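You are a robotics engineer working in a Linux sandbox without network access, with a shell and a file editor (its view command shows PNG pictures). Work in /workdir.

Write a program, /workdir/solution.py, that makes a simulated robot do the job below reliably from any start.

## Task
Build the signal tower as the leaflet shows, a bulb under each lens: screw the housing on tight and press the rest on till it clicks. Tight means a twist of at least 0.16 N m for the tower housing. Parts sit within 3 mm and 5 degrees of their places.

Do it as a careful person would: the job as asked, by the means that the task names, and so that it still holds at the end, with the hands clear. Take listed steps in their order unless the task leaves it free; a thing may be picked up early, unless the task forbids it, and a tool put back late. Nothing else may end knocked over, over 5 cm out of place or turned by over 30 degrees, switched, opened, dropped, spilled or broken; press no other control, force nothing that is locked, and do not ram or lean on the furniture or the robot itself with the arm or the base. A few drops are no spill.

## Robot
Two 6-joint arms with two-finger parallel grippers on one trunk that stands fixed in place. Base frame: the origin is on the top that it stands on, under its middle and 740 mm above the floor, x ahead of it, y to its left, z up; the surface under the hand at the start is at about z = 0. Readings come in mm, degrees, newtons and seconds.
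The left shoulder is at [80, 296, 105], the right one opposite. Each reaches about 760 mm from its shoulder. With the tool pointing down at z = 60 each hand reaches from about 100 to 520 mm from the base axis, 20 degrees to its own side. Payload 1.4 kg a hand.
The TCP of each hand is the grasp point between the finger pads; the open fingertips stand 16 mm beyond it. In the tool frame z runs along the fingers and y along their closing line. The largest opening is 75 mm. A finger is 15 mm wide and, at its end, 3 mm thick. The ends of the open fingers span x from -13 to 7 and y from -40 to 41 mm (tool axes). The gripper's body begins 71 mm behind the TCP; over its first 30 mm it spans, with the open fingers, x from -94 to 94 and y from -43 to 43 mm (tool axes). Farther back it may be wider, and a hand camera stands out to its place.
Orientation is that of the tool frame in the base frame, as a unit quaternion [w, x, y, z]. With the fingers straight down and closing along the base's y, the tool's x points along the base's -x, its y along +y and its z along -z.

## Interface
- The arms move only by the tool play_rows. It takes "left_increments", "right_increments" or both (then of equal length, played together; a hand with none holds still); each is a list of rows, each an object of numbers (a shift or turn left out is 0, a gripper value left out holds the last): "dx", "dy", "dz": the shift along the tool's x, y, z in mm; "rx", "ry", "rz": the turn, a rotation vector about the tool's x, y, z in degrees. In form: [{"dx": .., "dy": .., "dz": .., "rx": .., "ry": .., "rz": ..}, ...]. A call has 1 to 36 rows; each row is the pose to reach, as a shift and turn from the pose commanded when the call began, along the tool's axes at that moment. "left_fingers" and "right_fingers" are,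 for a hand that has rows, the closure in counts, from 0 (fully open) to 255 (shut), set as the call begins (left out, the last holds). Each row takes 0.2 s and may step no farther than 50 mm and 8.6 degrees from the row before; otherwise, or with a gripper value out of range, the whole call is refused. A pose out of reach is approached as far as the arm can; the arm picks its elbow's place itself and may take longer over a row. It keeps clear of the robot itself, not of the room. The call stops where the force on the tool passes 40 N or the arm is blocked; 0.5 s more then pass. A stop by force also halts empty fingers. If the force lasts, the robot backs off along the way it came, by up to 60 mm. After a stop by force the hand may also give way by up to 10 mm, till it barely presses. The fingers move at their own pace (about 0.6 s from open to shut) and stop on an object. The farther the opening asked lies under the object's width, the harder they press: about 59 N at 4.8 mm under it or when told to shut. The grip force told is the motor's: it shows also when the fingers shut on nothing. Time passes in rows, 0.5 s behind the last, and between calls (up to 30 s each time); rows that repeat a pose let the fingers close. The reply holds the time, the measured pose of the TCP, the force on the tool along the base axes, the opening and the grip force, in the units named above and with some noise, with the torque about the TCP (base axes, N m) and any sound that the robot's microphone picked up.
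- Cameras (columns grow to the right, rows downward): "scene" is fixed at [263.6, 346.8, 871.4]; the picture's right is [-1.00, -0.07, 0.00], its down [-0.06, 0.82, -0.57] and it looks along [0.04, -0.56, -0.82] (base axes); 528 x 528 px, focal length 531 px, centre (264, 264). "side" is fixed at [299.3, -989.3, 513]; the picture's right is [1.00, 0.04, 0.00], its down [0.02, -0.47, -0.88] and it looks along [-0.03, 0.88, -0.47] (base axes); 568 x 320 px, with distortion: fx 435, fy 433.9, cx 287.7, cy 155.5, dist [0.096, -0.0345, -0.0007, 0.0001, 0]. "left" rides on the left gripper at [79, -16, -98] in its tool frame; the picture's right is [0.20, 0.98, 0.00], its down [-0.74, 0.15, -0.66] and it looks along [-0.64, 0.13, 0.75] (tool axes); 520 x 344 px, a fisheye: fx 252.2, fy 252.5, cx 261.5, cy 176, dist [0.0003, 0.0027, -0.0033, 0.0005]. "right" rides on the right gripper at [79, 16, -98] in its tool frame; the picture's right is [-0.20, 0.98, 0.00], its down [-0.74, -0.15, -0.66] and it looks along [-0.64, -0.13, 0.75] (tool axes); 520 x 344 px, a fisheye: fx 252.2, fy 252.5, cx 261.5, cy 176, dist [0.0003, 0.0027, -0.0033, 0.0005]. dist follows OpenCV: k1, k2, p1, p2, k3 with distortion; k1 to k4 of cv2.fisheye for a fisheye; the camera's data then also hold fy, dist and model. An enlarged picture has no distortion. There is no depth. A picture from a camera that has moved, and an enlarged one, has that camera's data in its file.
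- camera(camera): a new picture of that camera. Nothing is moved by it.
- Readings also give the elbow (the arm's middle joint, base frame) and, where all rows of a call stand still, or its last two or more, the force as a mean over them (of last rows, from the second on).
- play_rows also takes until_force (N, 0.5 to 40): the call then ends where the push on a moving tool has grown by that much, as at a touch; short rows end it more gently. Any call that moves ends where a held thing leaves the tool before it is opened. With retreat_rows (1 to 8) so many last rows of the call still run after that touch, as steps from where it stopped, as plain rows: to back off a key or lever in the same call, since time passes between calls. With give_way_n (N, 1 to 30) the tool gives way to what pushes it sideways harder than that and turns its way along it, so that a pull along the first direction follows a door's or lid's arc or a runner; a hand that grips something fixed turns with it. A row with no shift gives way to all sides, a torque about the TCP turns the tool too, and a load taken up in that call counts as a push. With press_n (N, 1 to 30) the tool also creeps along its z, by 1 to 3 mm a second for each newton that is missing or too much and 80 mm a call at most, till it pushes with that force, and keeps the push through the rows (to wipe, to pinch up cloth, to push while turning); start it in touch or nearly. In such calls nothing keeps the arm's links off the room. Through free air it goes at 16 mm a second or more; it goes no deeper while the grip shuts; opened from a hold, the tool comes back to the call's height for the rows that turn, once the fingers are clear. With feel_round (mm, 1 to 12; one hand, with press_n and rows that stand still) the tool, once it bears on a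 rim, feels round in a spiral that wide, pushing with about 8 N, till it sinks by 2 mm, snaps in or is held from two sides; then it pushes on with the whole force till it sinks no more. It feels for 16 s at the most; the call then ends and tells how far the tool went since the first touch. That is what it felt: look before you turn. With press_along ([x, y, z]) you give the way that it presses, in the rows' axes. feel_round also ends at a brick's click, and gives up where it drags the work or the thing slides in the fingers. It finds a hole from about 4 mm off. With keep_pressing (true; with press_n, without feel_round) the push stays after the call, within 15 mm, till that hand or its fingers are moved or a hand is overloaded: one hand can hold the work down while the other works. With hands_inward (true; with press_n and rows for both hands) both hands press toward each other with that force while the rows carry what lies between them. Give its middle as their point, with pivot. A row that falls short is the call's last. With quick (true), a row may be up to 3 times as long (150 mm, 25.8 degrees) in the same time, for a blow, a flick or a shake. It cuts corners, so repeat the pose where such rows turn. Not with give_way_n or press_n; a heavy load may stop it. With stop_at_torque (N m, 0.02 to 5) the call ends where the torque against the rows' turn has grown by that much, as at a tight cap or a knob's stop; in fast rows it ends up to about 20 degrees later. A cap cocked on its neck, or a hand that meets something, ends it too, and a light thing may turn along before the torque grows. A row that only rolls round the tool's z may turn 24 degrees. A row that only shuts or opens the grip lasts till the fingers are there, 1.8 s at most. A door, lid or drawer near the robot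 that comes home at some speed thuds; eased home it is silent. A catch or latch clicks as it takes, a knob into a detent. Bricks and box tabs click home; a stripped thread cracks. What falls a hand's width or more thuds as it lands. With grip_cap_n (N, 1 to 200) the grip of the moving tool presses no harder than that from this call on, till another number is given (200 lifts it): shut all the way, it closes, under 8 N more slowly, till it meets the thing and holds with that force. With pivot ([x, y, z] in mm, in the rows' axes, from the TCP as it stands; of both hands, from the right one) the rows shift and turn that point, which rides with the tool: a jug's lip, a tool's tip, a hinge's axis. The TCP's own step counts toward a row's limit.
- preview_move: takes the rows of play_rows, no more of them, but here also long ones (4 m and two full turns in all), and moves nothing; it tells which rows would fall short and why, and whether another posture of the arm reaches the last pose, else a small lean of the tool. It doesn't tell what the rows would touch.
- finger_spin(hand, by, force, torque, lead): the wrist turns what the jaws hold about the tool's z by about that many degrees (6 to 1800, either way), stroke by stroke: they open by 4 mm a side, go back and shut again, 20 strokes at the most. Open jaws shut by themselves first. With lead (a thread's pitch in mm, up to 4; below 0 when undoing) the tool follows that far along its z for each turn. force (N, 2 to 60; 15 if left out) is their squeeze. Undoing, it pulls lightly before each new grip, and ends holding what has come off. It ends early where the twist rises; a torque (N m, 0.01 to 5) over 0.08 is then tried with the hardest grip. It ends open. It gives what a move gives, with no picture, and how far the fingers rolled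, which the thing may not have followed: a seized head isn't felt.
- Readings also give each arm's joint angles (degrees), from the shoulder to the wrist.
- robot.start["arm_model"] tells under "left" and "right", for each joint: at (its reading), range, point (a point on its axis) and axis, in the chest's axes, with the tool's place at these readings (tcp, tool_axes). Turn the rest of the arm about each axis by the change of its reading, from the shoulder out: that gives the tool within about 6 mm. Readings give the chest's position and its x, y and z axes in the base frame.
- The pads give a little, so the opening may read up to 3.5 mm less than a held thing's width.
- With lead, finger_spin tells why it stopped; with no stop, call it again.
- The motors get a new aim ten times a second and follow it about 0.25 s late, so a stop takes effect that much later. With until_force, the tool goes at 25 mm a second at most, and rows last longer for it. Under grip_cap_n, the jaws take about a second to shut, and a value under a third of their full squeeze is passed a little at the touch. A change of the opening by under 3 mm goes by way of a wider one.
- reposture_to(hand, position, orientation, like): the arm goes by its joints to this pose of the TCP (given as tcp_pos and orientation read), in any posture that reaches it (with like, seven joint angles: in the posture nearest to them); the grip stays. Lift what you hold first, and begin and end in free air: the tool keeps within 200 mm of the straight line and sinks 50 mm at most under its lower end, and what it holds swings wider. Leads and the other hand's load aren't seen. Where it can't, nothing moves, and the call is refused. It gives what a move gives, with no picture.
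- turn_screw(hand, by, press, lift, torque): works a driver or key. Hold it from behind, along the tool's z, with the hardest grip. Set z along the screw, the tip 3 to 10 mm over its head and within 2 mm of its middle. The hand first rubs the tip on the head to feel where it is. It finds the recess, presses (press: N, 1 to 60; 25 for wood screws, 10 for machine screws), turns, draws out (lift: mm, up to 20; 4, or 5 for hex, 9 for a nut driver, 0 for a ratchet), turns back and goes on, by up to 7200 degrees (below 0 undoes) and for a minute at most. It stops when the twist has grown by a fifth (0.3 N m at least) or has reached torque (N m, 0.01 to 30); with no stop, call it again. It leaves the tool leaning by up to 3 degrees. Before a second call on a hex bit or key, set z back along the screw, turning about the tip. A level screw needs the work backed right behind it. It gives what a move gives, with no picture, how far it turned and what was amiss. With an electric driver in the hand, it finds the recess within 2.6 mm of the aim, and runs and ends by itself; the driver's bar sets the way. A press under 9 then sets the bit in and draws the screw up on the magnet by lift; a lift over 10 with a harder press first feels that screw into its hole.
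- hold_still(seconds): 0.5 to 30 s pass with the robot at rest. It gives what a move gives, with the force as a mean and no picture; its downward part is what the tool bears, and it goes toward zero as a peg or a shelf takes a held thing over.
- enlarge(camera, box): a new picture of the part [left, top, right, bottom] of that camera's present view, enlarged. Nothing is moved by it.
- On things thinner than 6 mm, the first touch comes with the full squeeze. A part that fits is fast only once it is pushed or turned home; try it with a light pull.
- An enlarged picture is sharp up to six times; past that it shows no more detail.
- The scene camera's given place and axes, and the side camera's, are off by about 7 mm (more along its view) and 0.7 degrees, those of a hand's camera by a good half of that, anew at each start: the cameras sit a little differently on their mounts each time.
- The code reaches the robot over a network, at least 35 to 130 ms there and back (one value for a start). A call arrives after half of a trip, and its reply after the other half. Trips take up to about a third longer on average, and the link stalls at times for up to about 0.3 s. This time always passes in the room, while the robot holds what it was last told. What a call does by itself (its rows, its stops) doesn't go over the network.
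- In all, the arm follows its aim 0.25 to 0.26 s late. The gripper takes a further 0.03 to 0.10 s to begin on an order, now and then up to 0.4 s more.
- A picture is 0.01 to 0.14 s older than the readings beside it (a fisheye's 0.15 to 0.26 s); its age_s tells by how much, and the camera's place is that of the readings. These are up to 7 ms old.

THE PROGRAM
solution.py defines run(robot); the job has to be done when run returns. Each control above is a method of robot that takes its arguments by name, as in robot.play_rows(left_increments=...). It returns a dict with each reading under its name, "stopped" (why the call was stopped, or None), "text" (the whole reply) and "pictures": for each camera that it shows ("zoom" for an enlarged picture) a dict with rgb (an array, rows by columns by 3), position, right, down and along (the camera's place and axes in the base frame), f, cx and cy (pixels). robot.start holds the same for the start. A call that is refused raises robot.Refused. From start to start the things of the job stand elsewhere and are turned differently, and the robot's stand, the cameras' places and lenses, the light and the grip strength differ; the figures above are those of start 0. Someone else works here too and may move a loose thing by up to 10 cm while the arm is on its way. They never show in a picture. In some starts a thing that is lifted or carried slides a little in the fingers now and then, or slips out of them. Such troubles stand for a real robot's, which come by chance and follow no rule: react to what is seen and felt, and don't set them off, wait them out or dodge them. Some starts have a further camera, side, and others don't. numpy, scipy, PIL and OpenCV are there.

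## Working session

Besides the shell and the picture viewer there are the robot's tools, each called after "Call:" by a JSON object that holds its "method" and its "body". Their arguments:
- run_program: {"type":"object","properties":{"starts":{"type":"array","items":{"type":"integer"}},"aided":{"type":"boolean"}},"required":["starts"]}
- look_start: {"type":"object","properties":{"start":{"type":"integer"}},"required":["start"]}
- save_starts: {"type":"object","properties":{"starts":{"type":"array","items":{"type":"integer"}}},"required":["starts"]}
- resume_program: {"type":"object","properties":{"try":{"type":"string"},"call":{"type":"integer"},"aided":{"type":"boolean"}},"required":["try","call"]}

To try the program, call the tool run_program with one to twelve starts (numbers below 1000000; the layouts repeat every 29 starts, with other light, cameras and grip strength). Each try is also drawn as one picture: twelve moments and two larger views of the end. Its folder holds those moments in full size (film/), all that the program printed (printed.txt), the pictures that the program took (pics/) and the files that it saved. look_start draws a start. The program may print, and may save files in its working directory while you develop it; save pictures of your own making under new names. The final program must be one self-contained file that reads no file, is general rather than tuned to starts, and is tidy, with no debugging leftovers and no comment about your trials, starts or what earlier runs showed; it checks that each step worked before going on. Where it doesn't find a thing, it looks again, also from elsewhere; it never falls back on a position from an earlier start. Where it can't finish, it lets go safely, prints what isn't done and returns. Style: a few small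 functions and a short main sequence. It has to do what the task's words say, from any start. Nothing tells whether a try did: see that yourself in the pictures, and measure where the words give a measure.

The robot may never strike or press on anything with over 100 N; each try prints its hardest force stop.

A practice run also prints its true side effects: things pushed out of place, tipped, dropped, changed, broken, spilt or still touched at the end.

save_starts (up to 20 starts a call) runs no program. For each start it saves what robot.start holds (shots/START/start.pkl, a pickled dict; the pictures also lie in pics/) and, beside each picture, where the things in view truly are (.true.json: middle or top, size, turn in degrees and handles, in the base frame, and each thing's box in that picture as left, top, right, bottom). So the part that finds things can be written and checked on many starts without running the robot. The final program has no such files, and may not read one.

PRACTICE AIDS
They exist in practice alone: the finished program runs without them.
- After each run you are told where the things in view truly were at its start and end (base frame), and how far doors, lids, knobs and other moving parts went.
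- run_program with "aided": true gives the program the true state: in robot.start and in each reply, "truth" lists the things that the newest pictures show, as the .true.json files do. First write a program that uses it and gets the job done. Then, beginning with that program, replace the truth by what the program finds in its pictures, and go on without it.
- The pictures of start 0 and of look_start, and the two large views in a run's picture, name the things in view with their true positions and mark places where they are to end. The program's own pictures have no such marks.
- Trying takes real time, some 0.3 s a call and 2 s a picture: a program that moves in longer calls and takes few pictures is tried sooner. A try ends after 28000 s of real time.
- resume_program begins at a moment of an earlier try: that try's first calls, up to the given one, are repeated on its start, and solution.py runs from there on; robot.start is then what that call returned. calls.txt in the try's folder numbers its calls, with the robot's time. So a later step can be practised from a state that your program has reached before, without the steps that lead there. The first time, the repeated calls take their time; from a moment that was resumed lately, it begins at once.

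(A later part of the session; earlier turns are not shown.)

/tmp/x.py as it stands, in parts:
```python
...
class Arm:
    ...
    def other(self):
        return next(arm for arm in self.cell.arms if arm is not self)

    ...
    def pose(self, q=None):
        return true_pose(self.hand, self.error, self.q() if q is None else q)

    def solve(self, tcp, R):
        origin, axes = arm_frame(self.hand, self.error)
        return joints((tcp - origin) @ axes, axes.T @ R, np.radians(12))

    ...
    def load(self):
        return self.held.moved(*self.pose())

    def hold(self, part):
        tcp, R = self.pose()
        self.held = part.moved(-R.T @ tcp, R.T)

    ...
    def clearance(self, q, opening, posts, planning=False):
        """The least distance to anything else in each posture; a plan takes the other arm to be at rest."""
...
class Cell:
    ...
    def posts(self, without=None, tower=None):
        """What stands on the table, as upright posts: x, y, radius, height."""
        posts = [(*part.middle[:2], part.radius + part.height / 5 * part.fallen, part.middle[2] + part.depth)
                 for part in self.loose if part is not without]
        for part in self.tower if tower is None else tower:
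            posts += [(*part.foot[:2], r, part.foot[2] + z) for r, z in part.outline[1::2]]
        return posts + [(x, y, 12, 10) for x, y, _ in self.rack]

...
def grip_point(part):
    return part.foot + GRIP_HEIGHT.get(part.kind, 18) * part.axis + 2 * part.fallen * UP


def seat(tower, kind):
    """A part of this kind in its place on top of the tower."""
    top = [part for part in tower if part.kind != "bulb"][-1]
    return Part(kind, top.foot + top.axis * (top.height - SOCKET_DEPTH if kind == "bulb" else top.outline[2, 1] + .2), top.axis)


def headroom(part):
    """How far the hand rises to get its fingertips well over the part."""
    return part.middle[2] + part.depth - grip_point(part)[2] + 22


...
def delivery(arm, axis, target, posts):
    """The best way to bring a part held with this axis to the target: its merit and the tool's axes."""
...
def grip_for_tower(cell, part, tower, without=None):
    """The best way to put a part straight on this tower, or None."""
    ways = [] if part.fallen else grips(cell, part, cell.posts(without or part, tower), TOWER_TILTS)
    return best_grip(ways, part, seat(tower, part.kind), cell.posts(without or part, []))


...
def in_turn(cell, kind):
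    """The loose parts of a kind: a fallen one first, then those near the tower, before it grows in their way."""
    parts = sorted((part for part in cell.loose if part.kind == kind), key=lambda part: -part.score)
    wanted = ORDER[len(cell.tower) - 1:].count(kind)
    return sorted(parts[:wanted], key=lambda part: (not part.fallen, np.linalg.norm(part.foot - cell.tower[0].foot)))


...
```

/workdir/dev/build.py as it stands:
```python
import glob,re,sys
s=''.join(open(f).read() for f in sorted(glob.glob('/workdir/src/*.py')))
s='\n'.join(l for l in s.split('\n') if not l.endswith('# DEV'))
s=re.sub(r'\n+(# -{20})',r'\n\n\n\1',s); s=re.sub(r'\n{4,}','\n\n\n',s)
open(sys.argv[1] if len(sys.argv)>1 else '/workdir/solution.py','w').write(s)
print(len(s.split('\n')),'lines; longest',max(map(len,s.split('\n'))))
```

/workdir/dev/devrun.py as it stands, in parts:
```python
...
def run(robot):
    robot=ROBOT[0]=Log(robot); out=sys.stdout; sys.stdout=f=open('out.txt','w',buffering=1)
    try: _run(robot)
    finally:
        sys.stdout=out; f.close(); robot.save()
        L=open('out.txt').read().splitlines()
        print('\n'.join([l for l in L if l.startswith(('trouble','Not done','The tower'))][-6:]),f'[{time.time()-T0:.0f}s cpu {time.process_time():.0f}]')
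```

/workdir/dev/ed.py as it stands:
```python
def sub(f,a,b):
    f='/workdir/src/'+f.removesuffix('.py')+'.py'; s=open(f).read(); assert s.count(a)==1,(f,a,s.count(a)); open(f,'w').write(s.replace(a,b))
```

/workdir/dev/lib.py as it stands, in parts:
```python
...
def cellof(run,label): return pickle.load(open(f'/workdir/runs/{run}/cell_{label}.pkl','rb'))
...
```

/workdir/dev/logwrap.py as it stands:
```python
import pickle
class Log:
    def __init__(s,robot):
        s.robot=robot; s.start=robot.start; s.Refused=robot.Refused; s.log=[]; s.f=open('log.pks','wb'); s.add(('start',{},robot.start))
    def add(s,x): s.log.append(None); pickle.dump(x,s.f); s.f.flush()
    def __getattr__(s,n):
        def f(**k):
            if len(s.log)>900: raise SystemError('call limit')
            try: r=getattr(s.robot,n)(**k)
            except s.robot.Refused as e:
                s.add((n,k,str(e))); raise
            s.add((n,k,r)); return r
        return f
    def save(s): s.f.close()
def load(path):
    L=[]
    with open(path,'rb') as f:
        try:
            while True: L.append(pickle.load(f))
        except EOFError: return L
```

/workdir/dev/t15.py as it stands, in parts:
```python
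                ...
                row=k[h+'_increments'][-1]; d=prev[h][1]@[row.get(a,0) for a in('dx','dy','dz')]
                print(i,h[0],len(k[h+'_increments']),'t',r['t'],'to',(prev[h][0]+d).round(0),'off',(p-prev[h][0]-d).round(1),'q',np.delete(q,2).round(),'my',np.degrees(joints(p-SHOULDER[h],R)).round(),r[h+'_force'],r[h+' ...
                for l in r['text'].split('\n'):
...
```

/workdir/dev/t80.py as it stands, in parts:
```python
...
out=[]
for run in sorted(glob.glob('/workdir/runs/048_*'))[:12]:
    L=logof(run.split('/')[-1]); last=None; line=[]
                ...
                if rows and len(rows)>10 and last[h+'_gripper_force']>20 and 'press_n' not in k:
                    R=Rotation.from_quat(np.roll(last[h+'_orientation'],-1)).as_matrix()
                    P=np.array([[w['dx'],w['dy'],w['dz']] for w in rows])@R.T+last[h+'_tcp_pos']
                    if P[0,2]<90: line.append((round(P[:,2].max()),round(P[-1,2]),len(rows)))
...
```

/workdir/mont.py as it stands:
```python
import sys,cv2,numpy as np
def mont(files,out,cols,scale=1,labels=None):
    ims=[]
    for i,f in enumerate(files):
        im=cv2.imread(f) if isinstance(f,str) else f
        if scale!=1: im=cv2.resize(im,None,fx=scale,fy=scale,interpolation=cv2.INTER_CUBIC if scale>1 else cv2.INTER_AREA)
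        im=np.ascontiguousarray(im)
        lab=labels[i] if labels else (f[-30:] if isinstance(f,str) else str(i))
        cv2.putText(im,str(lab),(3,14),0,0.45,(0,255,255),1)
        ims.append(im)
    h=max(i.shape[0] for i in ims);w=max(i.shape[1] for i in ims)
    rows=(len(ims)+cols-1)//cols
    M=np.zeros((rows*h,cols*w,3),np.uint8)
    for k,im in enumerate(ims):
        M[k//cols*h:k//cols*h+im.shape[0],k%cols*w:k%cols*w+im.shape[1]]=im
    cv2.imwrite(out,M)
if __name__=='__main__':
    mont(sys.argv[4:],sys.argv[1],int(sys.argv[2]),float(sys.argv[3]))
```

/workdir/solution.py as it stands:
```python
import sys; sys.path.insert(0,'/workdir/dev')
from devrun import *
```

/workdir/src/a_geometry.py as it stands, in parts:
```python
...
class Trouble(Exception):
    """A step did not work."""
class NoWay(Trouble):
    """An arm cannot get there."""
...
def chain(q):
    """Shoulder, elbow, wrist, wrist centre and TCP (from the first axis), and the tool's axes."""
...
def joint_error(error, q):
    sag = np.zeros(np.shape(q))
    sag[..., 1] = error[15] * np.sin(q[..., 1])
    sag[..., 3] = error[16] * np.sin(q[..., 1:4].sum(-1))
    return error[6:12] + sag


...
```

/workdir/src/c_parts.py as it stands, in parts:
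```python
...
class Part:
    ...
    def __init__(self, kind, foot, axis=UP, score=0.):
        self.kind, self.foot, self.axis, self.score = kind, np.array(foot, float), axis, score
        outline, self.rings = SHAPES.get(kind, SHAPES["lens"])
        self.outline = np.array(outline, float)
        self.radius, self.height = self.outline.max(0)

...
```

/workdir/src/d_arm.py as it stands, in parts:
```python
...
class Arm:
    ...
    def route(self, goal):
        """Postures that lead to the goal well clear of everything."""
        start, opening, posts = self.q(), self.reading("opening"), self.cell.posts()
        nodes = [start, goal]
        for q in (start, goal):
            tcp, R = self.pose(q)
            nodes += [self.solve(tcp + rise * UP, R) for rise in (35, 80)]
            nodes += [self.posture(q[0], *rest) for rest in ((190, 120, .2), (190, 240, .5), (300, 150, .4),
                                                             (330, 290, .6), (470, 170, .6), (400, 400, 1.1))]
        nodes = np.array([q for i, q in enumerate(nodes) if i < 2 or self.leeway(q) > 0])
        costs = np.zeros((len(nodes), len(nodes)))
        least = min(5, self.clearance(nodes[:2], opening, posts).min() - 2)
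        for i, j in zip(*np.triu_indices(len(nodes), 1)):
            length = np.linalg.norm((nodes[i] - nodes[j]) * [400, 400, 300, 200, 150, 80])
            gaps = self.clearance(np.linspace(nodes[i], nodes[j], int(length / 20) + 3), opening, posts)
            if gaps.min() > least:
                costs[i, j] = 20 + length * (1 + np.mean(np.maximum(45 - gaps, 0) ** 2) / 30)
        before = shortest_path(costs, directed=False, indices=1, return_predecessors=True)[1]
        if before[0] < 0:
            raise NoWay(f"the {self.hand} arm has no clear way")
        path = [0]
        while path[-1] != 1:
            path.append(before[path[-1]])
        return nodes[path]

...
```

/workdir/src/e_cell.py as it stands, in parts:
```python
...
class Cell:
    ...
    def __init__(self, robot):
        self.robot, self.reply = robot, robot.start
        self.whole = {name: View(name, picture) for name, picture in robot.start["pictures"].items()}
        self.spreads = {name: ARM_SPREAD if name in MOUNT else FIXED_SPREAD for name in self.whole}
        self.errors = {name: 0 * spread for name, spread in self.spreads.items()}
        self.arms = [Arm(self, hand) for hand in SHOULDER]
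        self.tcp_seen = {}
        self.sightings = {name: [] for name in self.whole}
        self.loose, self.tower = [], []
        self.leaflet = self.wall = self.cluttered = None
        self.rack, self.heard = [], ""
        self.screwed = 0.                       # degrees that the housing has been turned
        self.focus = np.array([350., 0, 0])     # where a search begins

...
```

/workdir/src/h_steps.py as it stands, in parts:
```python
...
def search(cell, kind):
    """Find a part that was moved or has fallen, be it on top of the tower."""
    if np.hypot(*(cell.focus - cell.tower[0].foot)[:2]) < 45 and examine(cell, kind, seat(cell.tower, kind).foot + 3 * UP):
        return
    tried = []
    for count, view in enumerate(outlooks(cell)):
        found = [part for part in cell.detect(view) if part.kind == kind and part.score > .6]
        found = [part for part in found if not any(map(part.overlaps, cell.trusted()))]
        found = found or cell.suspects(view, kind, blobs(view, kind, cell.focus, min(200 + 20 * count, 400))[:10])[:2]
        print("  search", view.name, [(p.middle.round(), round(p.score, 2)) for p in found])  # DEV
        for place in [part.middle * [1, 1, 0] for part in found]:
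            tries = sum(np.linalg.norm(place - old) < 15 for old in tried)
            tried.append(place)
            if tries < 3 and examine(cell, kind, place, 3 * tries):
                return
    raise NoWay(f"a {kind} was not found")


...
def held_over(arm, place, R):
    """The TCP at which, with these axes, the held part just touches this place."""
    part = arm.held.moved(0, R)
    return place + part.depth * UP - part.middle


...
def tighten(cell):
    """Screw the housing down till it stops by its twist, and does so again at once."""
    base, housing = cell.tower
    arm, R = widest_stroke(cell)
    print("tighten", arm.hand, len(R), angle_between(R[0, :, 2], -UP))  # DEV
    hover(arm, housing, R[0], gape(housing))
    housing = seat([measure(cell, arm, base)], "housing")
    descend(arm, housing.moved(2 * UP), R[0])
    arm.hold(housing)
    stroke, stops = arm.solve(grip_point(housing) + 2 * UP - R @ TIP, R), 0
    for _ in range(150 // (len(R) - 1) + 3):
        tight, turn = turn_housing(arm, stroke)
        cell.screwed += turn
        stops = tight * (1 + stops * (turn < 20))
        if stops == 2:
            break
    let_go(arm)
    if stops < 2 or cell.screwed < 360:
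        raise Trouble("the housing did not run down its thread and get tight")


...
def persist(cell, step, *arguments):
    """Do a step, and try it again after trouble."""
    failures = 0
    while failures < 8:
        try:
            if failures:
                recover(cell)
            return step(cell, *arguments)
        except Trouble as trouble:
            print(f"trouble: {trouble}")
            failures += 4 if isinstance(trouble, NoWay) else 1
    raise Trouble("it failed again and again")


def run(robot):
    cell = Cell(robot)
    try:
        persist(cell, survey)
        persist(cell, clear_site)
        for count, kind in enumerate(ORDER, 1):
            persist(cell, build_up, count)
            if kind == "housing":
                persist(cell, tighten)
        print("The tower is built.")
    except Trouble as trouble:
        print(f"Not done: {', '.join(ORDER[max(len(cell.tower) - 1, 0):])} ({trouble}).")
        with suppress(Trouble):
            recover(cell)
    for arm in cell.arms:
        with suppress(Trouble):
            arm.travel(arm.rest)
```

```bash
cd /workdir/dev; cat > t81.py <<'E'
from lib import *
import inspect,textwrap
def set_q(arm,q,opening):
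    pts,R=chain(q-joint_error(arm.error,q)); r=arm.cell.reply=dict(arm.cell.reply)
    r[arm.hand+'_tcp_pos']=pts[-1]+SHOULDER[arm.hand]; r[arm.hand+'_orientation']=np.roll(Rotation.from_matrix(R).as_quat(),1); r[arm.hand+'_opening']=opening
src=textwrap.dedent(inspect.getsource(Arm.route))
def variant(*subs):
    s=src
    for a,b in subs:
        assert a in s,a
        s=s.replace(a,b)
    d={}; exec(s,globals(),d); return d['route']
top=("    for q in (start, goal):\n","    top = self.pose(np.array(nodes))[0][:, 2].max()\n    for q in (start, goal):\n")
V={'old':Arm.route,
 'rise':variant(top,("for rise in (35, 80)]","for rise in (35, 80, top + 20 - tcp[2])]")),
 'rise+pan':variant(top,("for rise in (35, 80)]","for rise in (35, 80, top + 20 - tcp[2])]"),("(400, 400, 1.1))]","(400, 400, 1.1), (np.hypot(*(tcp - SHOULDER[self.hand])[:2]), top + 30, .6))]")),
 'pan':variant(top,("(400, 400, 1.1))]","(400, 400, 1.1), (np.hypot(*(tcp - SHOULDER[self.hand])[:2]), top + 30, .6))]")),
}
res={k:[] for k in V}
for run in sorted(glob.glob('/workdir/runs/048_*'))+sorted(glob.glob('/workdir/runs/047_*'))[:6]:
  for lab in ('06','08','09','10'):
    try: cell=cellof(run.split('/')[-1],lab)
    except FileNotFoundError: continue
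    for p in cell.loose+cell.tower: p.__init__(p.kind,p.foot,p.axis,p.score)
    kind=ORDER[len(cell.tower)-1]; ps=in_turn(cell,kind)
    way=ps and grip_for_tower(cell,ps[0],cell.tower)
    if not way or way[0]<-25: continue
    _,arm,R=way; part=ps[0]
    set_q(arm.other,arm.other.rest,75); set_q(arm,arm.solve(grip_point(part)-R@TIP,R),2*part.radius); arm.hold(part); cell.loose.remove(part)
    set_q(arm,arm.solve(grip_point(part)-R@TIP+headroom(part)*UP,R),2*part.radius)
    target=seat(cell.tower,kind); t=cell.tower[-1].foot[2]+cell.tower[-1].height-target.foot[2]
    m,R2=delivery(arm,arm.held.axis,target,cell.posts(tower=[])); goal=arm.solve(held_over(arm,target.foot+(t+15)*UP,R2),R2)
    for k,f in V.items():
        t0=time.time(); path=f(arm,goal); dt=time.time()-t0
        fine=np.vstack([np.linspace(a,b,40) for a,b in zip(path,path[1:])]); z=arm.pose(fine)[0][:,2]
        gaps=arm.clearance(fine,2*part.radius,cell.posts())
        res[k].append((z.max()-z[-1],gaps.min(),np.median(gaps),dt))
for k,r in res.items():
    r=np.array(r); print(k,len(r),'excess pct',np.percentile(r[:,0],[25,50,75,90,100]).round(),'mingap',np.percentile(r[:,1],[0,10,50]).round(1),'median gap',np.percentile(r[:,2],[0,10,50]).round(),'t',r[:,3].mean().round(2))
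E
python3 t81.py
```

```text
old 65 excess pct [ 35. 156. 177. 184. 220.] mingap [ 9.8 13.5 13.6] median gap [29. 45. 57.] t 1.44
rise 65 excess pct [ 35.  49. 159. 177. 220.] mingap [ 9.8 13.5 13.6] median gap [32. 41. 48.] t 1.72
rise+pan 65 excess pct [ 33.  35.  67. 162. 220.] mingap [ 9.8 13.5 13.6] median gap [32. 41. 48.] t 2.01
pan 65 excess pct [ 33.  35. 110. 171. 220.] mingap [ 9.8 13.5 13.6] median gap [29. 42. 50.] t 1.73
```

```bash
cd /workdir/dev; python3 - <<'E'
s=open('t81.py').read()
a=s.index("V={'old'"); b=s.index("res={k")
s=s[:a]+'''rise=("for rise in (35, 80)]","for rise in (35, 80, top + 20 - tcp[2])]")
pan=("(400, 400, 1.1))]","(400, 400, 1.1), (np.hypot(*(tcp - SHOULDER[self.hand])[:2]), top + 30, .6))]")
def hc(w): return ("costs[i, j] = 20 + length",f"costs[i, j] = 20 + {w} * bool(self.held) * max(self.pose(nodes[[i, j]])[0][:, 2].max() - top - 40, 0) + length")
V={'both+h2':variant(top,rise,pan,hc(2)),'both+h5':variant(top,rise,pan,hc(5)),'rise+h5':variant(top,rise,hc(5))}
'''+s[b:]
s=s.replace("np.median(gaps),dt","np.percentile(gaps[10:-10],20),dt")
open('t82.py','w').write(s)
E
python3 t82.py
```

```text
both+h2 65 excess pct [ 31.  35.  35.  46. 163.] mingap [ 9.8 13.5 13.6] median gap [22. 30. 35.] t 1.96
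both+h5 65 excess pct [ 31.  35.  35.  39. 163.] mingap [ 9.8 13.5 13.6] median gap [22. 29. 35.] t 1.93
rise+h5 65 excess pct [ 35.  35.  35.  36. 163.] mingap [ 9.8 13.5 13.6] median gap [22. 29. 33.] t 1.61
```

```bash
cd /workdir/dev; python3 - <<'E'
from ed import sub
sub('d_arm','''        nodes = [start, goal]
        for q in (start, goal):
''','''        nodes, top = [start, goal], max(self.pose(q)[0][2] for q in (start, goal))
        for q in (start, goal):
''')
sub('d_arm',"for rise in (35, 80)]","for rise in (35, 80, top + 20 - tcp[2])]")
sub('d_arm','''        costs = np.zeros((len(nodes), len(nodes)))
''','''        tolls = 10 + 5 * np.maximum(30 - np.degrees(nodes[:, 2]), 0)        # keep the elbow bent, and carry a load low
        tolls += 3 * bool(self.held) * np.maximum(self.pose(nodes)[0][:, 2] - top - 40, 0)
        costs = np.zeros((len(nodes), len(nodes)))
''')
sub('d_arm',"costs[i, j] = 20 + length *","costs[i, j] = tolls[i] + tolls[j] + length *")
sub('h_steps','raise NoWay(f"a {kind} was not found")','raise NoWay(f"no {kind} was found within reach")')
sub('h_steps','''    failures = 0
    while failures < 8:
''','''    failures = 0
    while True:
''')
sub('h_steps','''            print(f"trouble: {trouble}")
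            failures += 4 if isinstance(trouble, NoWay) else 1
    raise Trouble("it failed again and again")
''','''            failures += 4 if isinstance(trouble, NoWay) else 1
            if failures >= 8:
                raise
            print(f"Trying again: {trouble}.")
''')
sub('h_steps','''        print(f"Not done: {', '.join(ORDER[max(len(cell.tower) - 1, 0):])} ({trouble}).")
''','''        to_do = ORDER[max(len(cell.tower) - 1, 0):] + ["tightening the housing"] * (not cell.tight)
        print(f"Not done: {', '.join(to_do)} ({trouble}).")
''')
sub('h_steps','''    if stops < 2 or cell.screwed < 360:
''','''    cell.tight = stops == 2 and cell.screwed >= 360
    if not cell.tight:
''')
sub('e_cell','''        self.screwed = 0.                       # degrees that the housing has been turned
''','''        self.screwed, self.tight = 0., False    # degrees that the housing has been turned, and whether it is tight
''')
s=open('devrun.py').read().replace("('trouble','Not done'","('Trying','Not done'"); open('devrun.py','w').write(s)
s=open('t81.py').read(); a=s.index("top=("); b=s.index("res={k")
s=s[:a]+"V={'new':Arm.route}\n"+s[b:]
s=s.replace("np.median(gaps),dt","np.percentile(gaps[10:-10],20),np.degrees(min(path[0,2],path[-1,2],.52)-min(fine[:,2].min(),.52))").replace("r[:,3].mean()","r[:,3].max()")
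open('t83.py','w').write(s)
E
python3 t83.py; cd ..; python3 dev/build.py; python3 -m pyflakes solution.py 2>&1 | head; python3 -c "import solution; print('imports')"; grep -n "print(" solution.py; grep -n "#" solution.py | grep -v -- "-------" | sed 's/.*#/#/' | cut -c1-130; grep -nE "open\(|truth|pickle|DEV" solution.py; tail -36 solution.py
```

```text
new 65 excess pct [ 35.  35.  35.  60. 163.] mingap [ 9.8 13.5 13.6] median gap [22. 29. 33.] t 0.0
1562 lines; longest 128
python3.13: No module named pyflakes
imports
1541:            print(f"Trying again: {trouble}.")
1553:        print("The tower is built.")
1556:        print(f"Not done: {', '.join(to_do)} ({trouble}).")
# What calibration finds for each arm and camera, by its likely size: shift and turn of the camera,
# then for an arm the joints' offsets, its own shift, the sag of shoulder and wrist, and its mount's lean.
# Place on the sheet, way to the blank paper on either side, and colour against that paper.
# Outline (radius, height) from foot to top, and further rings that show: the hollow foot, a socket, the diodes.
# a bulb shows by its yellow diodes
# balls: x, y beyond the pad, z, radius
# posts: x, y, radius, height
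# the part in the fingers, placed in the tool's frame
# postures in which it met with trouble
# the robot wants 15 mm more from itself
# keep the elbow bent, and carry a load low
# a nearly straight elbow follows only slowly
# a stretched arm swings on
# degrees that the housing has been turned, and whether it is tight
# where a search begins
# it may be out of its socket, and is looked for anew
# calibration may show two to be one
# the point between the fingertips that a part's axis runs through
# a stretched arm strays from its readings
# leave room for the grip that turns it on
# a doubtful find that no hand can get is looked for anew
            set_down(cell, arm, landing(cell, arm.load(), [(0, arm, arm.pose()[1])], cell.tower)[2])


def persist(cell, step, *arguments):
    """Do a step, and try it again after trouble."""
    failures = 0
    while True:
        try:
            if failures:
                recover(cell)
            return step(cell, *arguments)
        except Trouble as trouble:
            failures += 4 if isinstance(trouble, NoWay) else 1
            if failures >= 8:
                raise
            print(f"Trying again: {trouble}.")


def run(robot):
    cell = Cell(robot)
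    try:
        persist(cell, survey)
        persist(cell, clear_site)
        for count, kind in enumerate(ORDER, 1):
            persist(cell, build_up, count)
            if kind == "housing":
                persist(cell, tighten)
        print("The tower is built.")
    except Trouble as trouble:
        to_do = ORDER[max(len(cell.tower) - 1, 0):] + ["tightening the housing"] * (not cell.tight)
        print(f"Not done: {', '.join(to_do)} ({trouble}).")
        with suppress(Trouble):
            recover(cell)
    for arm in cell.arms:
        with suppress(Trouble):
            arm.travel(arm.rest)
```

Call:
{"method": "run_program", "body": {"starts": [150,151,152,153,154,155,156,157,158,159,160,161]}}

```text
start 150: the program ran to its end; ended at 277 s after 88 calls; force stops 0; side effects: none; picture: runs/049_start150/film.png
truly, at the start (base frame, mm): tower housing middle [464.0, -195.0, 21.0], turned -118.0 degrees; led bulb middle [198.0, 69.0, 13.0], turned -46.0 degrees; lens middle [783.0, 27.0, 21.0], turned -14.0 degrees; led bulb middle [396.0, 75.0, 13.0], turned -172.0 degrees; lens middle [175.0, 135.0, 21.0], turned 72.0 degrees; led bulb middle [570.0, -75.0, 13.0], turned 69.0 degrees; lens middle [389.0, -94.0, 21.0], turned -172.0 degrees; led bulb middle [445.0, -127.0, 13.0], turned 144.0 degrees; lens middle [295.0, 17.0, 21.0], turned 94.0 degrees; buzzer middle [512.0, 30.0, 16.0], turned 56.0 degrees; tower cap middle [34.0, -113.0, 10.0], turned -178.0 degrees; leaflet middle [549.0, 233.0, 133.0], turned -6.0 degrees
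truly, at the end (base frame, mm): tower housing middle [450.0, -50.0, 29.0], turned -104.0 degrees; led bulb middle [198.0, 69.0, 13.0], turned -46.0 degrees; lens middle [783.0, 27.0, 21.0], turned -14.0 degrees; led bulb middle [396.0, 75.0, 13.0], turned -172.0 degrees; lens middle [175.0, 135.0, 21.0], turned 72.0 degrees; led bulb middle [570.0, -75.0, 13.0], turned 69.0 degrees; lens middle [389.0, -94.0, 21.0], turned -172.0 degrees; led bulb middle [450.0, -50.0, 56.0], turned 164.0 degrees; lens middle [295.0, 17.0, 21.0], turned 94.0 degrees; buzzer middle [512.0, 30.0, 16.0], turned 56.0 degrees; tower cap middle [34.0, -113.0, 10.0], turned -178.0 degrees; leaflet middle [549.0, 233.0, 133.0], turned -6.0 degrees
Trying again: no hand can bring the blue to the tower.
Not done: blue, bulb, green, bulb, orange, bulb, red, buzzer, cap (no hand can bring the blue to the tower).

start 151: the program ran to its end; ended at 705 s after 278 calls; force stops 0; side effects: none; picture: runs/049_start151/film.png
truly, at the start (base frame, mm): tower housing middle [157.0, -150.0, 21.0], turned -45.0 degrees; led bulb middle [203.0, 362.0, 13.0], turned 99.0 degrees; lens middle [445.0, -137.0, 21.0], turned -104.0 degrees; led bulb middle [335.0, 416.0, 13.0], turned 118.0 degrees; lens middle [340.0, 85.0, 21.0], turned 3.0 degrees; led bulb middle [346.0, 237.0, 13.0], turned -111.0 degrees; lens middle [250.0, 65.0, 21.0], turned -10.0 degrees; led bulb middle [133.0, 467.0, 13.0], turned 50.0 degrees; lens middle [375.0, 164.0, 21.0], turned -165.0 degrees; buzzer middle [153.0, 239.0, 16.0], turned 175.0 degrees; tower cap middle [433.0, 530.0, 10.0], turned -5.0 degrees; leaflet middle [579.0, 168.0, 133.0], turned -90.0 degrees
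truly, at the end (base frame, mm): tower housing middle [300.0, 200.0, 29.0], turned 25.0 degrees; led bulb middle [300.0, 200.0, 90.0], turned 19.0 degrees; lens middle [300.0, 200.0, 63.0], turned -54.0 degrees; led bulb middle [300.0, 200.0, 124.0], turned 78.0 degrees; lens middle [300.0, 200.0, 97.0], turned 34.0 degrees; led bulb middle [300.0, 200.0, 56.0], turned -150.0 degrees; lens middle [300.0, 200.0, 131.0], turned 20.0 degrees; led bulb middle [300.0, 200.0, 158.0], turned -80.0 degrees; lens middle [300.0, 200.0, 166.0], turned 165.0 degrees; buzzer middle [300.0, 200.0, 195.0], turned 106.0 degrees; tower cap middle [300.0, 200.0, 213.0], turned -54.0 degrees
The tower is built.

start 152: the simulator could not run this start; take another

start 153: the program ran to its end; ended at 601 s after 268 calls; force stops 0; side effects: none; picture: runs/049_start153/film.png
truly, at the start (base frame, mm): tower housing middle [182.0, 234.0, 21.0], turned -9.0 degrees; led bulb middle [495.0, 341.0, 13.0], turned -128.0 degrees; lens middle [177.0, 50.0, 21.0], turned -48.0 degrees; led bulb middle [233.0, 323.0, 13.0], turned 19.0 degrees; lens middle [547.0, 290.0, 21.0], turned -95.0 degrees; led bulb middle [449.0, 306.0, 13.0], turned 138.0 degrees; lens middle [426.0, 225.0, 21.0], turned -79.0 degrees; led bulb middle [544.0, 503.0, 13.0], turned -95.0 degrees; lens middle [360.0, 531.0, 21.0], turned 62.0 degrees; buzzer middle [349.0, 300.0, 16.0], turned -62.0 degrees; tower cap middle [650.0, 474.0, 10.0], turned -161.0 degrees; leaflet middle [606.0, 77.0, 133.0], turned -130.0 degrees
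truly, at the end (base frame, mm): tower housing middle [354.0, 212.0, 29.0], turned -15.0 degrees; led bulb middle [354.0, 212.0, 124.0], turned -128.0 degrees; lens middle [354.0, 212.0, 63.0], turned -7.0 degrees; led bulb middle [354.0, 212.0, 90.0], turned -53.0 degrees; lens middle [354.0, 212.0, 97.0], turned -115.0 degrees; led bulb middle [354.0, 212.0, 56.0], turned 168.0 degrees; lens middle [354.0, 212.0, 131.0], turned -68.0 degrees; led bulb middle [354.0, 212.0, 158.0], turned -144.0 degrees; lens middle [354.0, 212.0, 166.0], turned 2.0 degrees; buzzer middle [354.0, 212.0, 195.0], turned -133.0 degrees; tower cap middle [354.0, 212.0, 213.0], turned 159.0 degrees
The tower is built.

start 154: the program ran to its end; ended at 765 s after 309 calls; force stops 0; side effects: none; picture: runs/049_start154/film.png
truly, at the start (base frame, mm): tower housing middle [52.0, 111.0, 21.0], turned 124.0 degrees; led bulb middle [326.0, 230.0, 13.0], turned 120.0 degrees; lens middle [31.0, -112.0, 21.0], turned -130.0 degrees; led bulb middle [743.0, 165.0, 13.0], turned -167.0 degrees; lens middle [142.0, 18.0, 21.0], turned -130.0 degrees; led bulb middle [698.0, 44.0, 13.0], turned 56.0 degrees; lens middle [240.0, 267.0, 21.0], turned -50.0 degrees; led bulb middle [169.0, 97.0, 13.0], turned 174.0 degrees; lens middle [419.0, 163.0, 21.0], turned 26.0 degrees; buzzer middle [275.0, 141.0, 16.0], turned 102.0 degrees; tower cap middle [768.0, -19.0, 10.0], turned -69.0 degrees; leaflet middle [437.0, -184.0, 133.0], turned 178.0 degrees
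truly, at the end (base frame, mm): tower housing middle [350.0, 50.0, 29.0], turned 54.0 degrees; led bulb middle [350.0, 50.0, 90.0], turned 120.0 degrees; lens middle [350.0, 50.0, 63.0], turned -70.0 degrees; led bulb middle [350.0, 50.0, 158.0], turned 154.0 degrees; lens middle [350.0, 50.0, 97.0], turned -100.0 degrees; led bulb middle [350.0, 50.0, 124.0], turned 8.0 degrees; lens middle [350.0, 50.0, 131.0], turned -119.0 degrees; led bulb middle [350.0, 50.0, 56.0], turned -136.0 degrees; lens middle [350.0, 50.0, 166.0], turned -27.0 degrees; buzzer middle [350.0, 50.0, 195.0], turned 112.0 degrees; tower cap middle [768.0, -19.0, 10.0], turned -69.0 degrees; leaflet middle [438.0, -184.0, 133.0], turned 178.0 degrees
Trying again: the bulb is not where it was.
Trying again: the bulb is not in the fingers.
Trying again: the left arm was stopped: stopped in row 7 (left hand): the held thing left the tool; the commanded pose is now the measured one.
Trying again: no hand can bring the cap to the tower.
Not done: cap (no hand can bring the cap to the tower).

start 155: the program ran to its end; ended at 642 s after 277 calls; force stops 0; side effects: none; picture: runs/049_start155/film.png
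truly, at the start (base frame, mm): tower housing middle [154.0, 209.0, 21.0], turned 76.0 degrees; led bulb middle [192.0, 334.0, 13.0], turned -101.0 degrees; lens middle [203.0, 101.0, 21.0], turned -73.0 degrees; led bulb middle [149.0, 346.0, 13.0], turned 160.0 degrees; lens middle [402.0, 266.0, 21.0], turned -38.0 degrees; led bulb middle [215.0, 227.0, 13.0], turned -153.0 degrees; lens middle [120.0, -14.0, 21.0], turned -128.0 degrees; led bulb middle [121.0, 408.0, 13.0], turned -105.0 degrees; lens middle [263.0, 714.0, 21.0], turned -145.0 degrees; buzzer middle [377.0, 353.0, 16.0], turned 24.0 degrees; tower cap middle [392.0, 444.0, 10.0], turned -106.0 degrees; leaflet middle [593.0, 239.0, 133.0], turned -94.0 degrees
truly, at the end (base frame, mm): tower housing middle [300.0, 300.0, 29.0], turned 99.0 degrees; led bulb middle [300.0, 300.0, 90.0], turned -161.0 degrees; lens middle [300.0, 300.0, 63.0], turned 17.0 degrees; led bulb middle [300.0, 300.0, 124.0], turned 120.0 degrees; lens middle [300.0, 300.0, 97.0], turned -29.0 degrees; led bulb middle [300.0, 300.0, 56.0], turned -152.0 degrees; lens middle [300.0, 300.0, 131.0], turned -8.0 degrees; led bulb middle [300.0, 300.0, 158.0], turned -135.0 degrees; lens middle [300.0, 300.0, 166.0], turned 145.0 degrees; buzzer middle [300.0, 300.0, 195.0], turned 33.0 degrees; tower cap middle [300.0, 300.0, 213.0], turned -125.0 degrees
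The tower is built.

start 156: the program ran to its end; ended at 664 s after 264 calls; force stops 0; side effects: none; picture: runs/049_start156/film.png
truly, at the start (base frame, mm): tower housing middle [88.0, 56.0, 21.0], turned 60.0 degrees; led bulb middle [501.0, 296.0, 13.0], turned -39.0 degrees; lens middle [252.0, 130.0, 21.0], turned -124.0 degrees; led bulb middle [570.0, 270.0, 13.0], turned 99.0 degrees; lens middle [326.0, 282.0, 21.0], turned -30.0 degrees; led bulb middle [362.0, 107.0, 13.0], turned 109.0 degrees; lens middle [442.0, 259.0, 21.0], turned -159.0 degrees; led bulb middle [286.0, 392.0, 13.0], turned -5.0 degrees; lens middle [590.0, 556.0, 21.0], turned -79.0 degrees; buzzer middle [234.0, 230.0, 16.0], turned -14.0 degrees; tower cap middle [343.0, 479.0, 10.0], turned -167.0 degrees; leaflet middle [546.0, 62.0, 133.0], turned -134.0 degrees
truly, at the end (base frame, mm): tower housing middle [354.0, 212.0, 29.0], turned 39.0 degrees; led bulb middle [354.0, 212.0, 90.0], turned -70.0 degrees; lens middle [354.0, 212.0, 63.0], turned -114.0 degrees; led bulb middle [354.0, 212.0, 158.0], turned 110.0 degrees; lens middle [354.0, 212.0, 97.0], turned 10.0 degrees; led bulb middle [354.0, 212.0, 56.0], turned 119.0 degrees; lens middle [354.0, 212.0, 131.0], turned -160.0 degrees; lens middle [354.0, 212.0, 166.0], turned -119.0 degrees; buzzer middle [354.0, 212.0, 195.0], turned -53.0 degrees; tower cap middle [354.0, 212.0, 213.0], turned 144.0 degrees; leaflet middle [546.0, 62.0, 133.0], turned -134.0 degrees
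Trying again: the housing is not where it was.
The tower is built.

start 157: the program ran to its end; ended at 627 s after 264 calls; force stops 0; side effects: none; picture: runs/049_start157/film.png
truly, at the start (base frame, mm): tower housing middle [136.0, -41.0, 21.0], turned 65.0 degrees; led bulb middle [245.0, -313.0, 13.0], turned -52.0 degrees; lens middle [223.0, -432.0, 21.0], turned 83.0 degrees; led bulb middle [415.0, 112.0, 13.0], turned -67.0 degrees; lens middle [379.0, -148.0, 21.0], turned -75.0 degrees; led bulb middle [383.0, 40.0, 13.0], turned 122.0 degrees; lens middle [363.0, -575.0, 21.0], turned 96.0 degrees; led bulb middle [250.0, -276.0, 13.0], turned 12.0 degrees; lens middle [337.0, 226.0, 21.0], turned -132.0 degrees; buzzer middle [328.0, -320.0, 16.0], turned -91.0 degrees; tower cap middle [159.0, 120.0, 10.0], turned 58.0 degrees; leaflet middle [584.0, -124.0, 133.0], turned -82.0 degrees
truly, at the end (base frame, mm): tower housing middle [300.0, -200.0, 29.0], turned 5.0 degrees; led bulb middle [300.0, -200.0, 90.0], turned 18.0 degrees; lens middle [300.0, -200.0, 63.0], turned -145.0 degrees; led bulb middle [300.0, -200.0, 158.0], turned -98.0 degrees; lens middle [300.0, -200.0, 97.0], turned -65.0 degrees; led bulb middle [300.0, -200.0, 124.0], turned 93.0 degrees; lens middle [300.0, -200.0, 131.0], turned 155.0 degrees; led bulb middle [300.0, -200.0, 56.0], turned -39.0 degrees; lens middle [300.0, -200.0, 166.0], turned -171.0 degrees; buzzer middle [300.0, -200.0, 195.0], turned -71.0 degrees; tower cap middle [300.0, -200.0, 213.0], turned -2.0 degrees
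Trying again: the blue is not where it was.
The tower is built.

start 158: the program ran to its end; ended at 648 s after 286 calls; force stops 0; side effects: none; picture: runs/049_start158/film.png
truly, at the start (base frame, mm): tower housing middle [138.0, 185.0, 21.0], turned 3.0 degrees; led bulb middle [332.0, 448.0, 13.0], turned 146.0 degrees; lens middle [270.0, 168.0, 21.0], turned -33.0 degrees; led bulb middle [363.0, 290.0, 13.0], turned 76.0 degrees; lens middle [581.0, 375.0, 21.0], turned 44.0 degrees; led bulb middle [260.0, 423.0, 13.0], turned -24.0 degrees; lens middle [188.0, -104.0, 21.0], turned -152.0 degrees; led bulb middle [164.0, 42.0, 13.0], turned 88.0 degrees; lens middle [673.0, 334.0, 21.0], turned 103.0 degrees; buzzer middle [499.0, 196.0, 16.0], turned 85.0 degrees; tower cap middle [584.0, 613.0, 10.0], turned -93.0 degrees; leaflet middle [516.0, -37.0, 133.0], turned -135.0 degrees
truly, at the end (base frame, mm): tower housing middle [354.0, 212.0, 29.0], turned -17.0 degrees; led bulb middle [354.0, 212.0, 124.0], turned 96.0 degrees; lens middle [354.0, 212.0, 63.0], turned -43.0 degrees; led bulb middle [354.0, 212.0, 56.0], turned 37.0 degrees; lens middle [354.0, 212.0, 97.0], turned 23.0 degrees; led bulb middle [354.0, 212.0, 90.0], turned -85.0 degrees; lens middle [354.0, 212.0, 131.0], turned -91.0 degrees; led bulb middle [354.0, 212.0, 158.0], turned 138.0 degrees; lens middle [354.0, 212.0, 166.0], turned 82.0 degrees; buzzer middle [354.0, 212.0, 195.0], turned 105.0 degrees; tower cap middle [354.0, 212.0, 213.0], turned -123.0 degrees; leaflet middle [516.0, -37.0, 133.0], turned -135.0 degrees
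The tower is built.

start 159: the program ran to its end; ended at 606 s after 251 calls; force stops 0; side effects: none; picture: runs/049_start159/film.png
truly, at the start (base frame, mm): tower housing middle [249.0, 247.0, 21.0], turned -4.0 degrees; led bulb middle [610.0, 313.0, 13.0], turned -157.0 degrees; lens middle [207.0, 48.0, 21.0], turned 125.0 degrees; led bulb middle [445.0, 291.0, 13.0], turned 76.0 degrees; lens middle [503.0, 223.0, 21.0], turned -176.0 degrees; led bulb middle [370.0, 498.0, 13.0], turned -165.0 degrees; lens middle [296.0, 162.0, 21.0], turned 82.0 degrees; led bulb middle [608.0, 258.0, 13.0], turned -22.0 degrees; lens middle [694.0, 341.0, 21.0], turned 160.0 degrees; buzzer middle [264.0, 366.0, 16.0], turned 177.0 degrees; tower cap middle [639.0, 413.0, 10.0], turned -175.0 degrees; leaflet middle [590.0, 37.0, 133.0], turned -138.0 degrees
truly, at the end (base frame, mm): tower housing middle [354.0, 212.0, 29.0], turned 2.0 degrees; led bulb middle [354.0, 212.0, 124.0], turned -167.0 degrees; lens middle [354.0, 212.0, 63.0], turned -175.0 degrees; led bulb middle [354.0, 212.0, 56.0], turned 86.0 degrees; lens middle [354.0, 212.0, 97.0], turned -156.0 degrees; led bulb middle [354.0, 212.0, 158.0], turned 156.0 degrees; lens middle [354.0, 212.0, 131.0], turned 42.0 degrees; led bulb middle [354.0, 212.0, 90.0], turned -22.0 degrees; lens middle [354.0, 212.0, 166.0], turned 149.0 degrees; buzzer middle [354.0, 212.0, 195.0], turned 127.0 degrees; tower cap middle [354.0, 212.0, 213.0], turned 155.0 degrees
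The tower is built.

start 160: the program ran to its end; ended at 722 s after 285 calls; force stops 0; side effects: none; picture: runs/049_start160/film.png
truly, at the start (base frame, mm): tower housing middle [360.0, -255.0, 21.0], turned 175.0 degrees; led bulb middle [398.0, 48.0, 13.0], turned 113.0 degrees; lens middle [238.0, -240.0, 21.0], turned 42.0 degrees; led bulb middle [336.0, 195.0, 13.0], turned -102.0 degrees; lens middle [257.0, 256.0, 21.0], turned 33.0 degrees; led bulb middle [392.0, 7.0, 13.0], turned 20.0 degrees; lens middle [205.0, -325.0, 21.0], turned -162.0 degrees; led bulb middle [146.0, -151.0, 13.0], turned -15.0 degrees; lens middle [191.0, 166.0, 21.0], turned 17.0 degrees; buzzer middle [363.0, -416.0, 16.0], turned 114.0 degrees; tower cap middle [413.0, 207.0, 10.0], turned -27.0 degrees; leaflet middle [561.0, -157.0, 133.0], turned -90.0 degrees
truly, at the end (base frame, mm): tower housing middle [300.0, -100.0, 29.0], turned -150.0 degrees; led bulb middle [300.0, -100.0, 90.0], turned 104.0 degrees; lens middle [300.0, -100.0, 63.0], turned 53.0 degrees; led bulb middle [300.0, -100.0, 158.0], turned -141.0 degrees; lens middle [300.0, -100.0, 97.0], turned -46.0 degrees; led bulb middle [300.0, -100.0, 56.0], turned -10.0 degrees; lens middle [300.0, -100.0, 131.0], turned -72.0 degrees; led bulb middle [300.0, -100.0, 124.0], turned 30.0 degrees; lens middle [300.0, -100.0, 166.0], turned -53.0 degrees; buzzer middle [300.0, -100.0, 195.0], turned 173.0 degrees; tower cap middle [300.0, -100.0, 213.0], turned -77.0 degrees
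Trying again: the bulb is not where it was.
The tower is built.

start 161: the program ran to its end; ended at 614 s after 250 calls; force stops 0; side effects: none; picture: runs/049_start161/film.png
truly, at the start (base frame, mm): tower housing middle [104.0, 40.0, 21.0], turned 123.0 degrees; led bulb middle [509.0, 196.0, 13.0], turned -27.0 degrees; lens middle [203.0, 160.0, 21.0], turned 136.0 degrees; led bulb middle [432.0, 130.0, 13.0], turned -79.0 degrees; lens middle [441.0, 221.0, 21.0], turned -14.0 degrees; led bulb middle [583.0, 354.0, 13.0], turned -136.0 degrees; lens middle [313.0, 103.0, 21.0], turned 42.0 degrees; led bulb middle [630.0, 273.0, 13.0], turned -168.0 degrees; lens middle [506.0, 299.0, 21.0], turned 97.0 degrees; buzzer middle [156.0, 263.0, 16.0], turned -43.0 degrees; tower cap middle [474.0, 535.0, 10.0], turned 138.0 degrees; leaflet middle [535.0, 4.0, 133.0], turned -131.0 degrees
truly, at the end (base frame, mm): tower housing middle [354.0, 212.0, 29.0], turned -171.0 degrees; led bulb middle [354.0, 212.0, 90.0], turned -6.0 degrees; lens middle [354.0, 212.0, 63.0], turned 126.0 degrees; led bulb middle [354.0, 212.0, 56.0], turned -69.0 degrees; lens middle [354.0, 212.0, 97.0], turned -4.0 degrees; led bulb middle [354.0, 212.0, 124.0], turned -146.0 degrees; lens middle [354.0, 212.0, 131.0], turned 72.0 degrees; led bulb middle [354.0, 212.0, 158.0], turned -179.0 degrees; lens middle [354.0, 212.0, 166.0], turned 77.0 degrees; buzzer middle [354.0, 212.0, 195.0], turned -163.0 degrees; tower cap middle [354.0, 212.0, 213.0], turned 88.0 degrees; leaflet middle [535.0, 4.0, 133.0], turned -131.0 degrees
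The tower is built.
```

```bash
cd /workdir; cp solution.py dev/solution_049.py; ls runs/049_start156/pics/*.png | wc -l; python3 - <<'E'
import glob,json,numpy as np,subprocess
sel=[]
for f in sorted(glob.glob('/workdir/runs/049_start156/pics/*zoom.json')):
    d=json.load(open(f)); p=np.array(d['position']); a=np.array(d['along'])
    t=np.array([354,212,135.])-p
    if np.linalg.norm(t)<230 and np.linalg.norm(np.cross(t,a))<32: sel.append(f[:-5]+'.png')
print([s.split('/')[-1][:3] for s in sel])
subprocess.run(['python3','mont.py','v/a.png','5','0.45',*sel[-15:]])
E
```

```text
90
['083', '127', '144', '160', '163', '165', '167', '182', '184', '199', '201', '203', '220']
```

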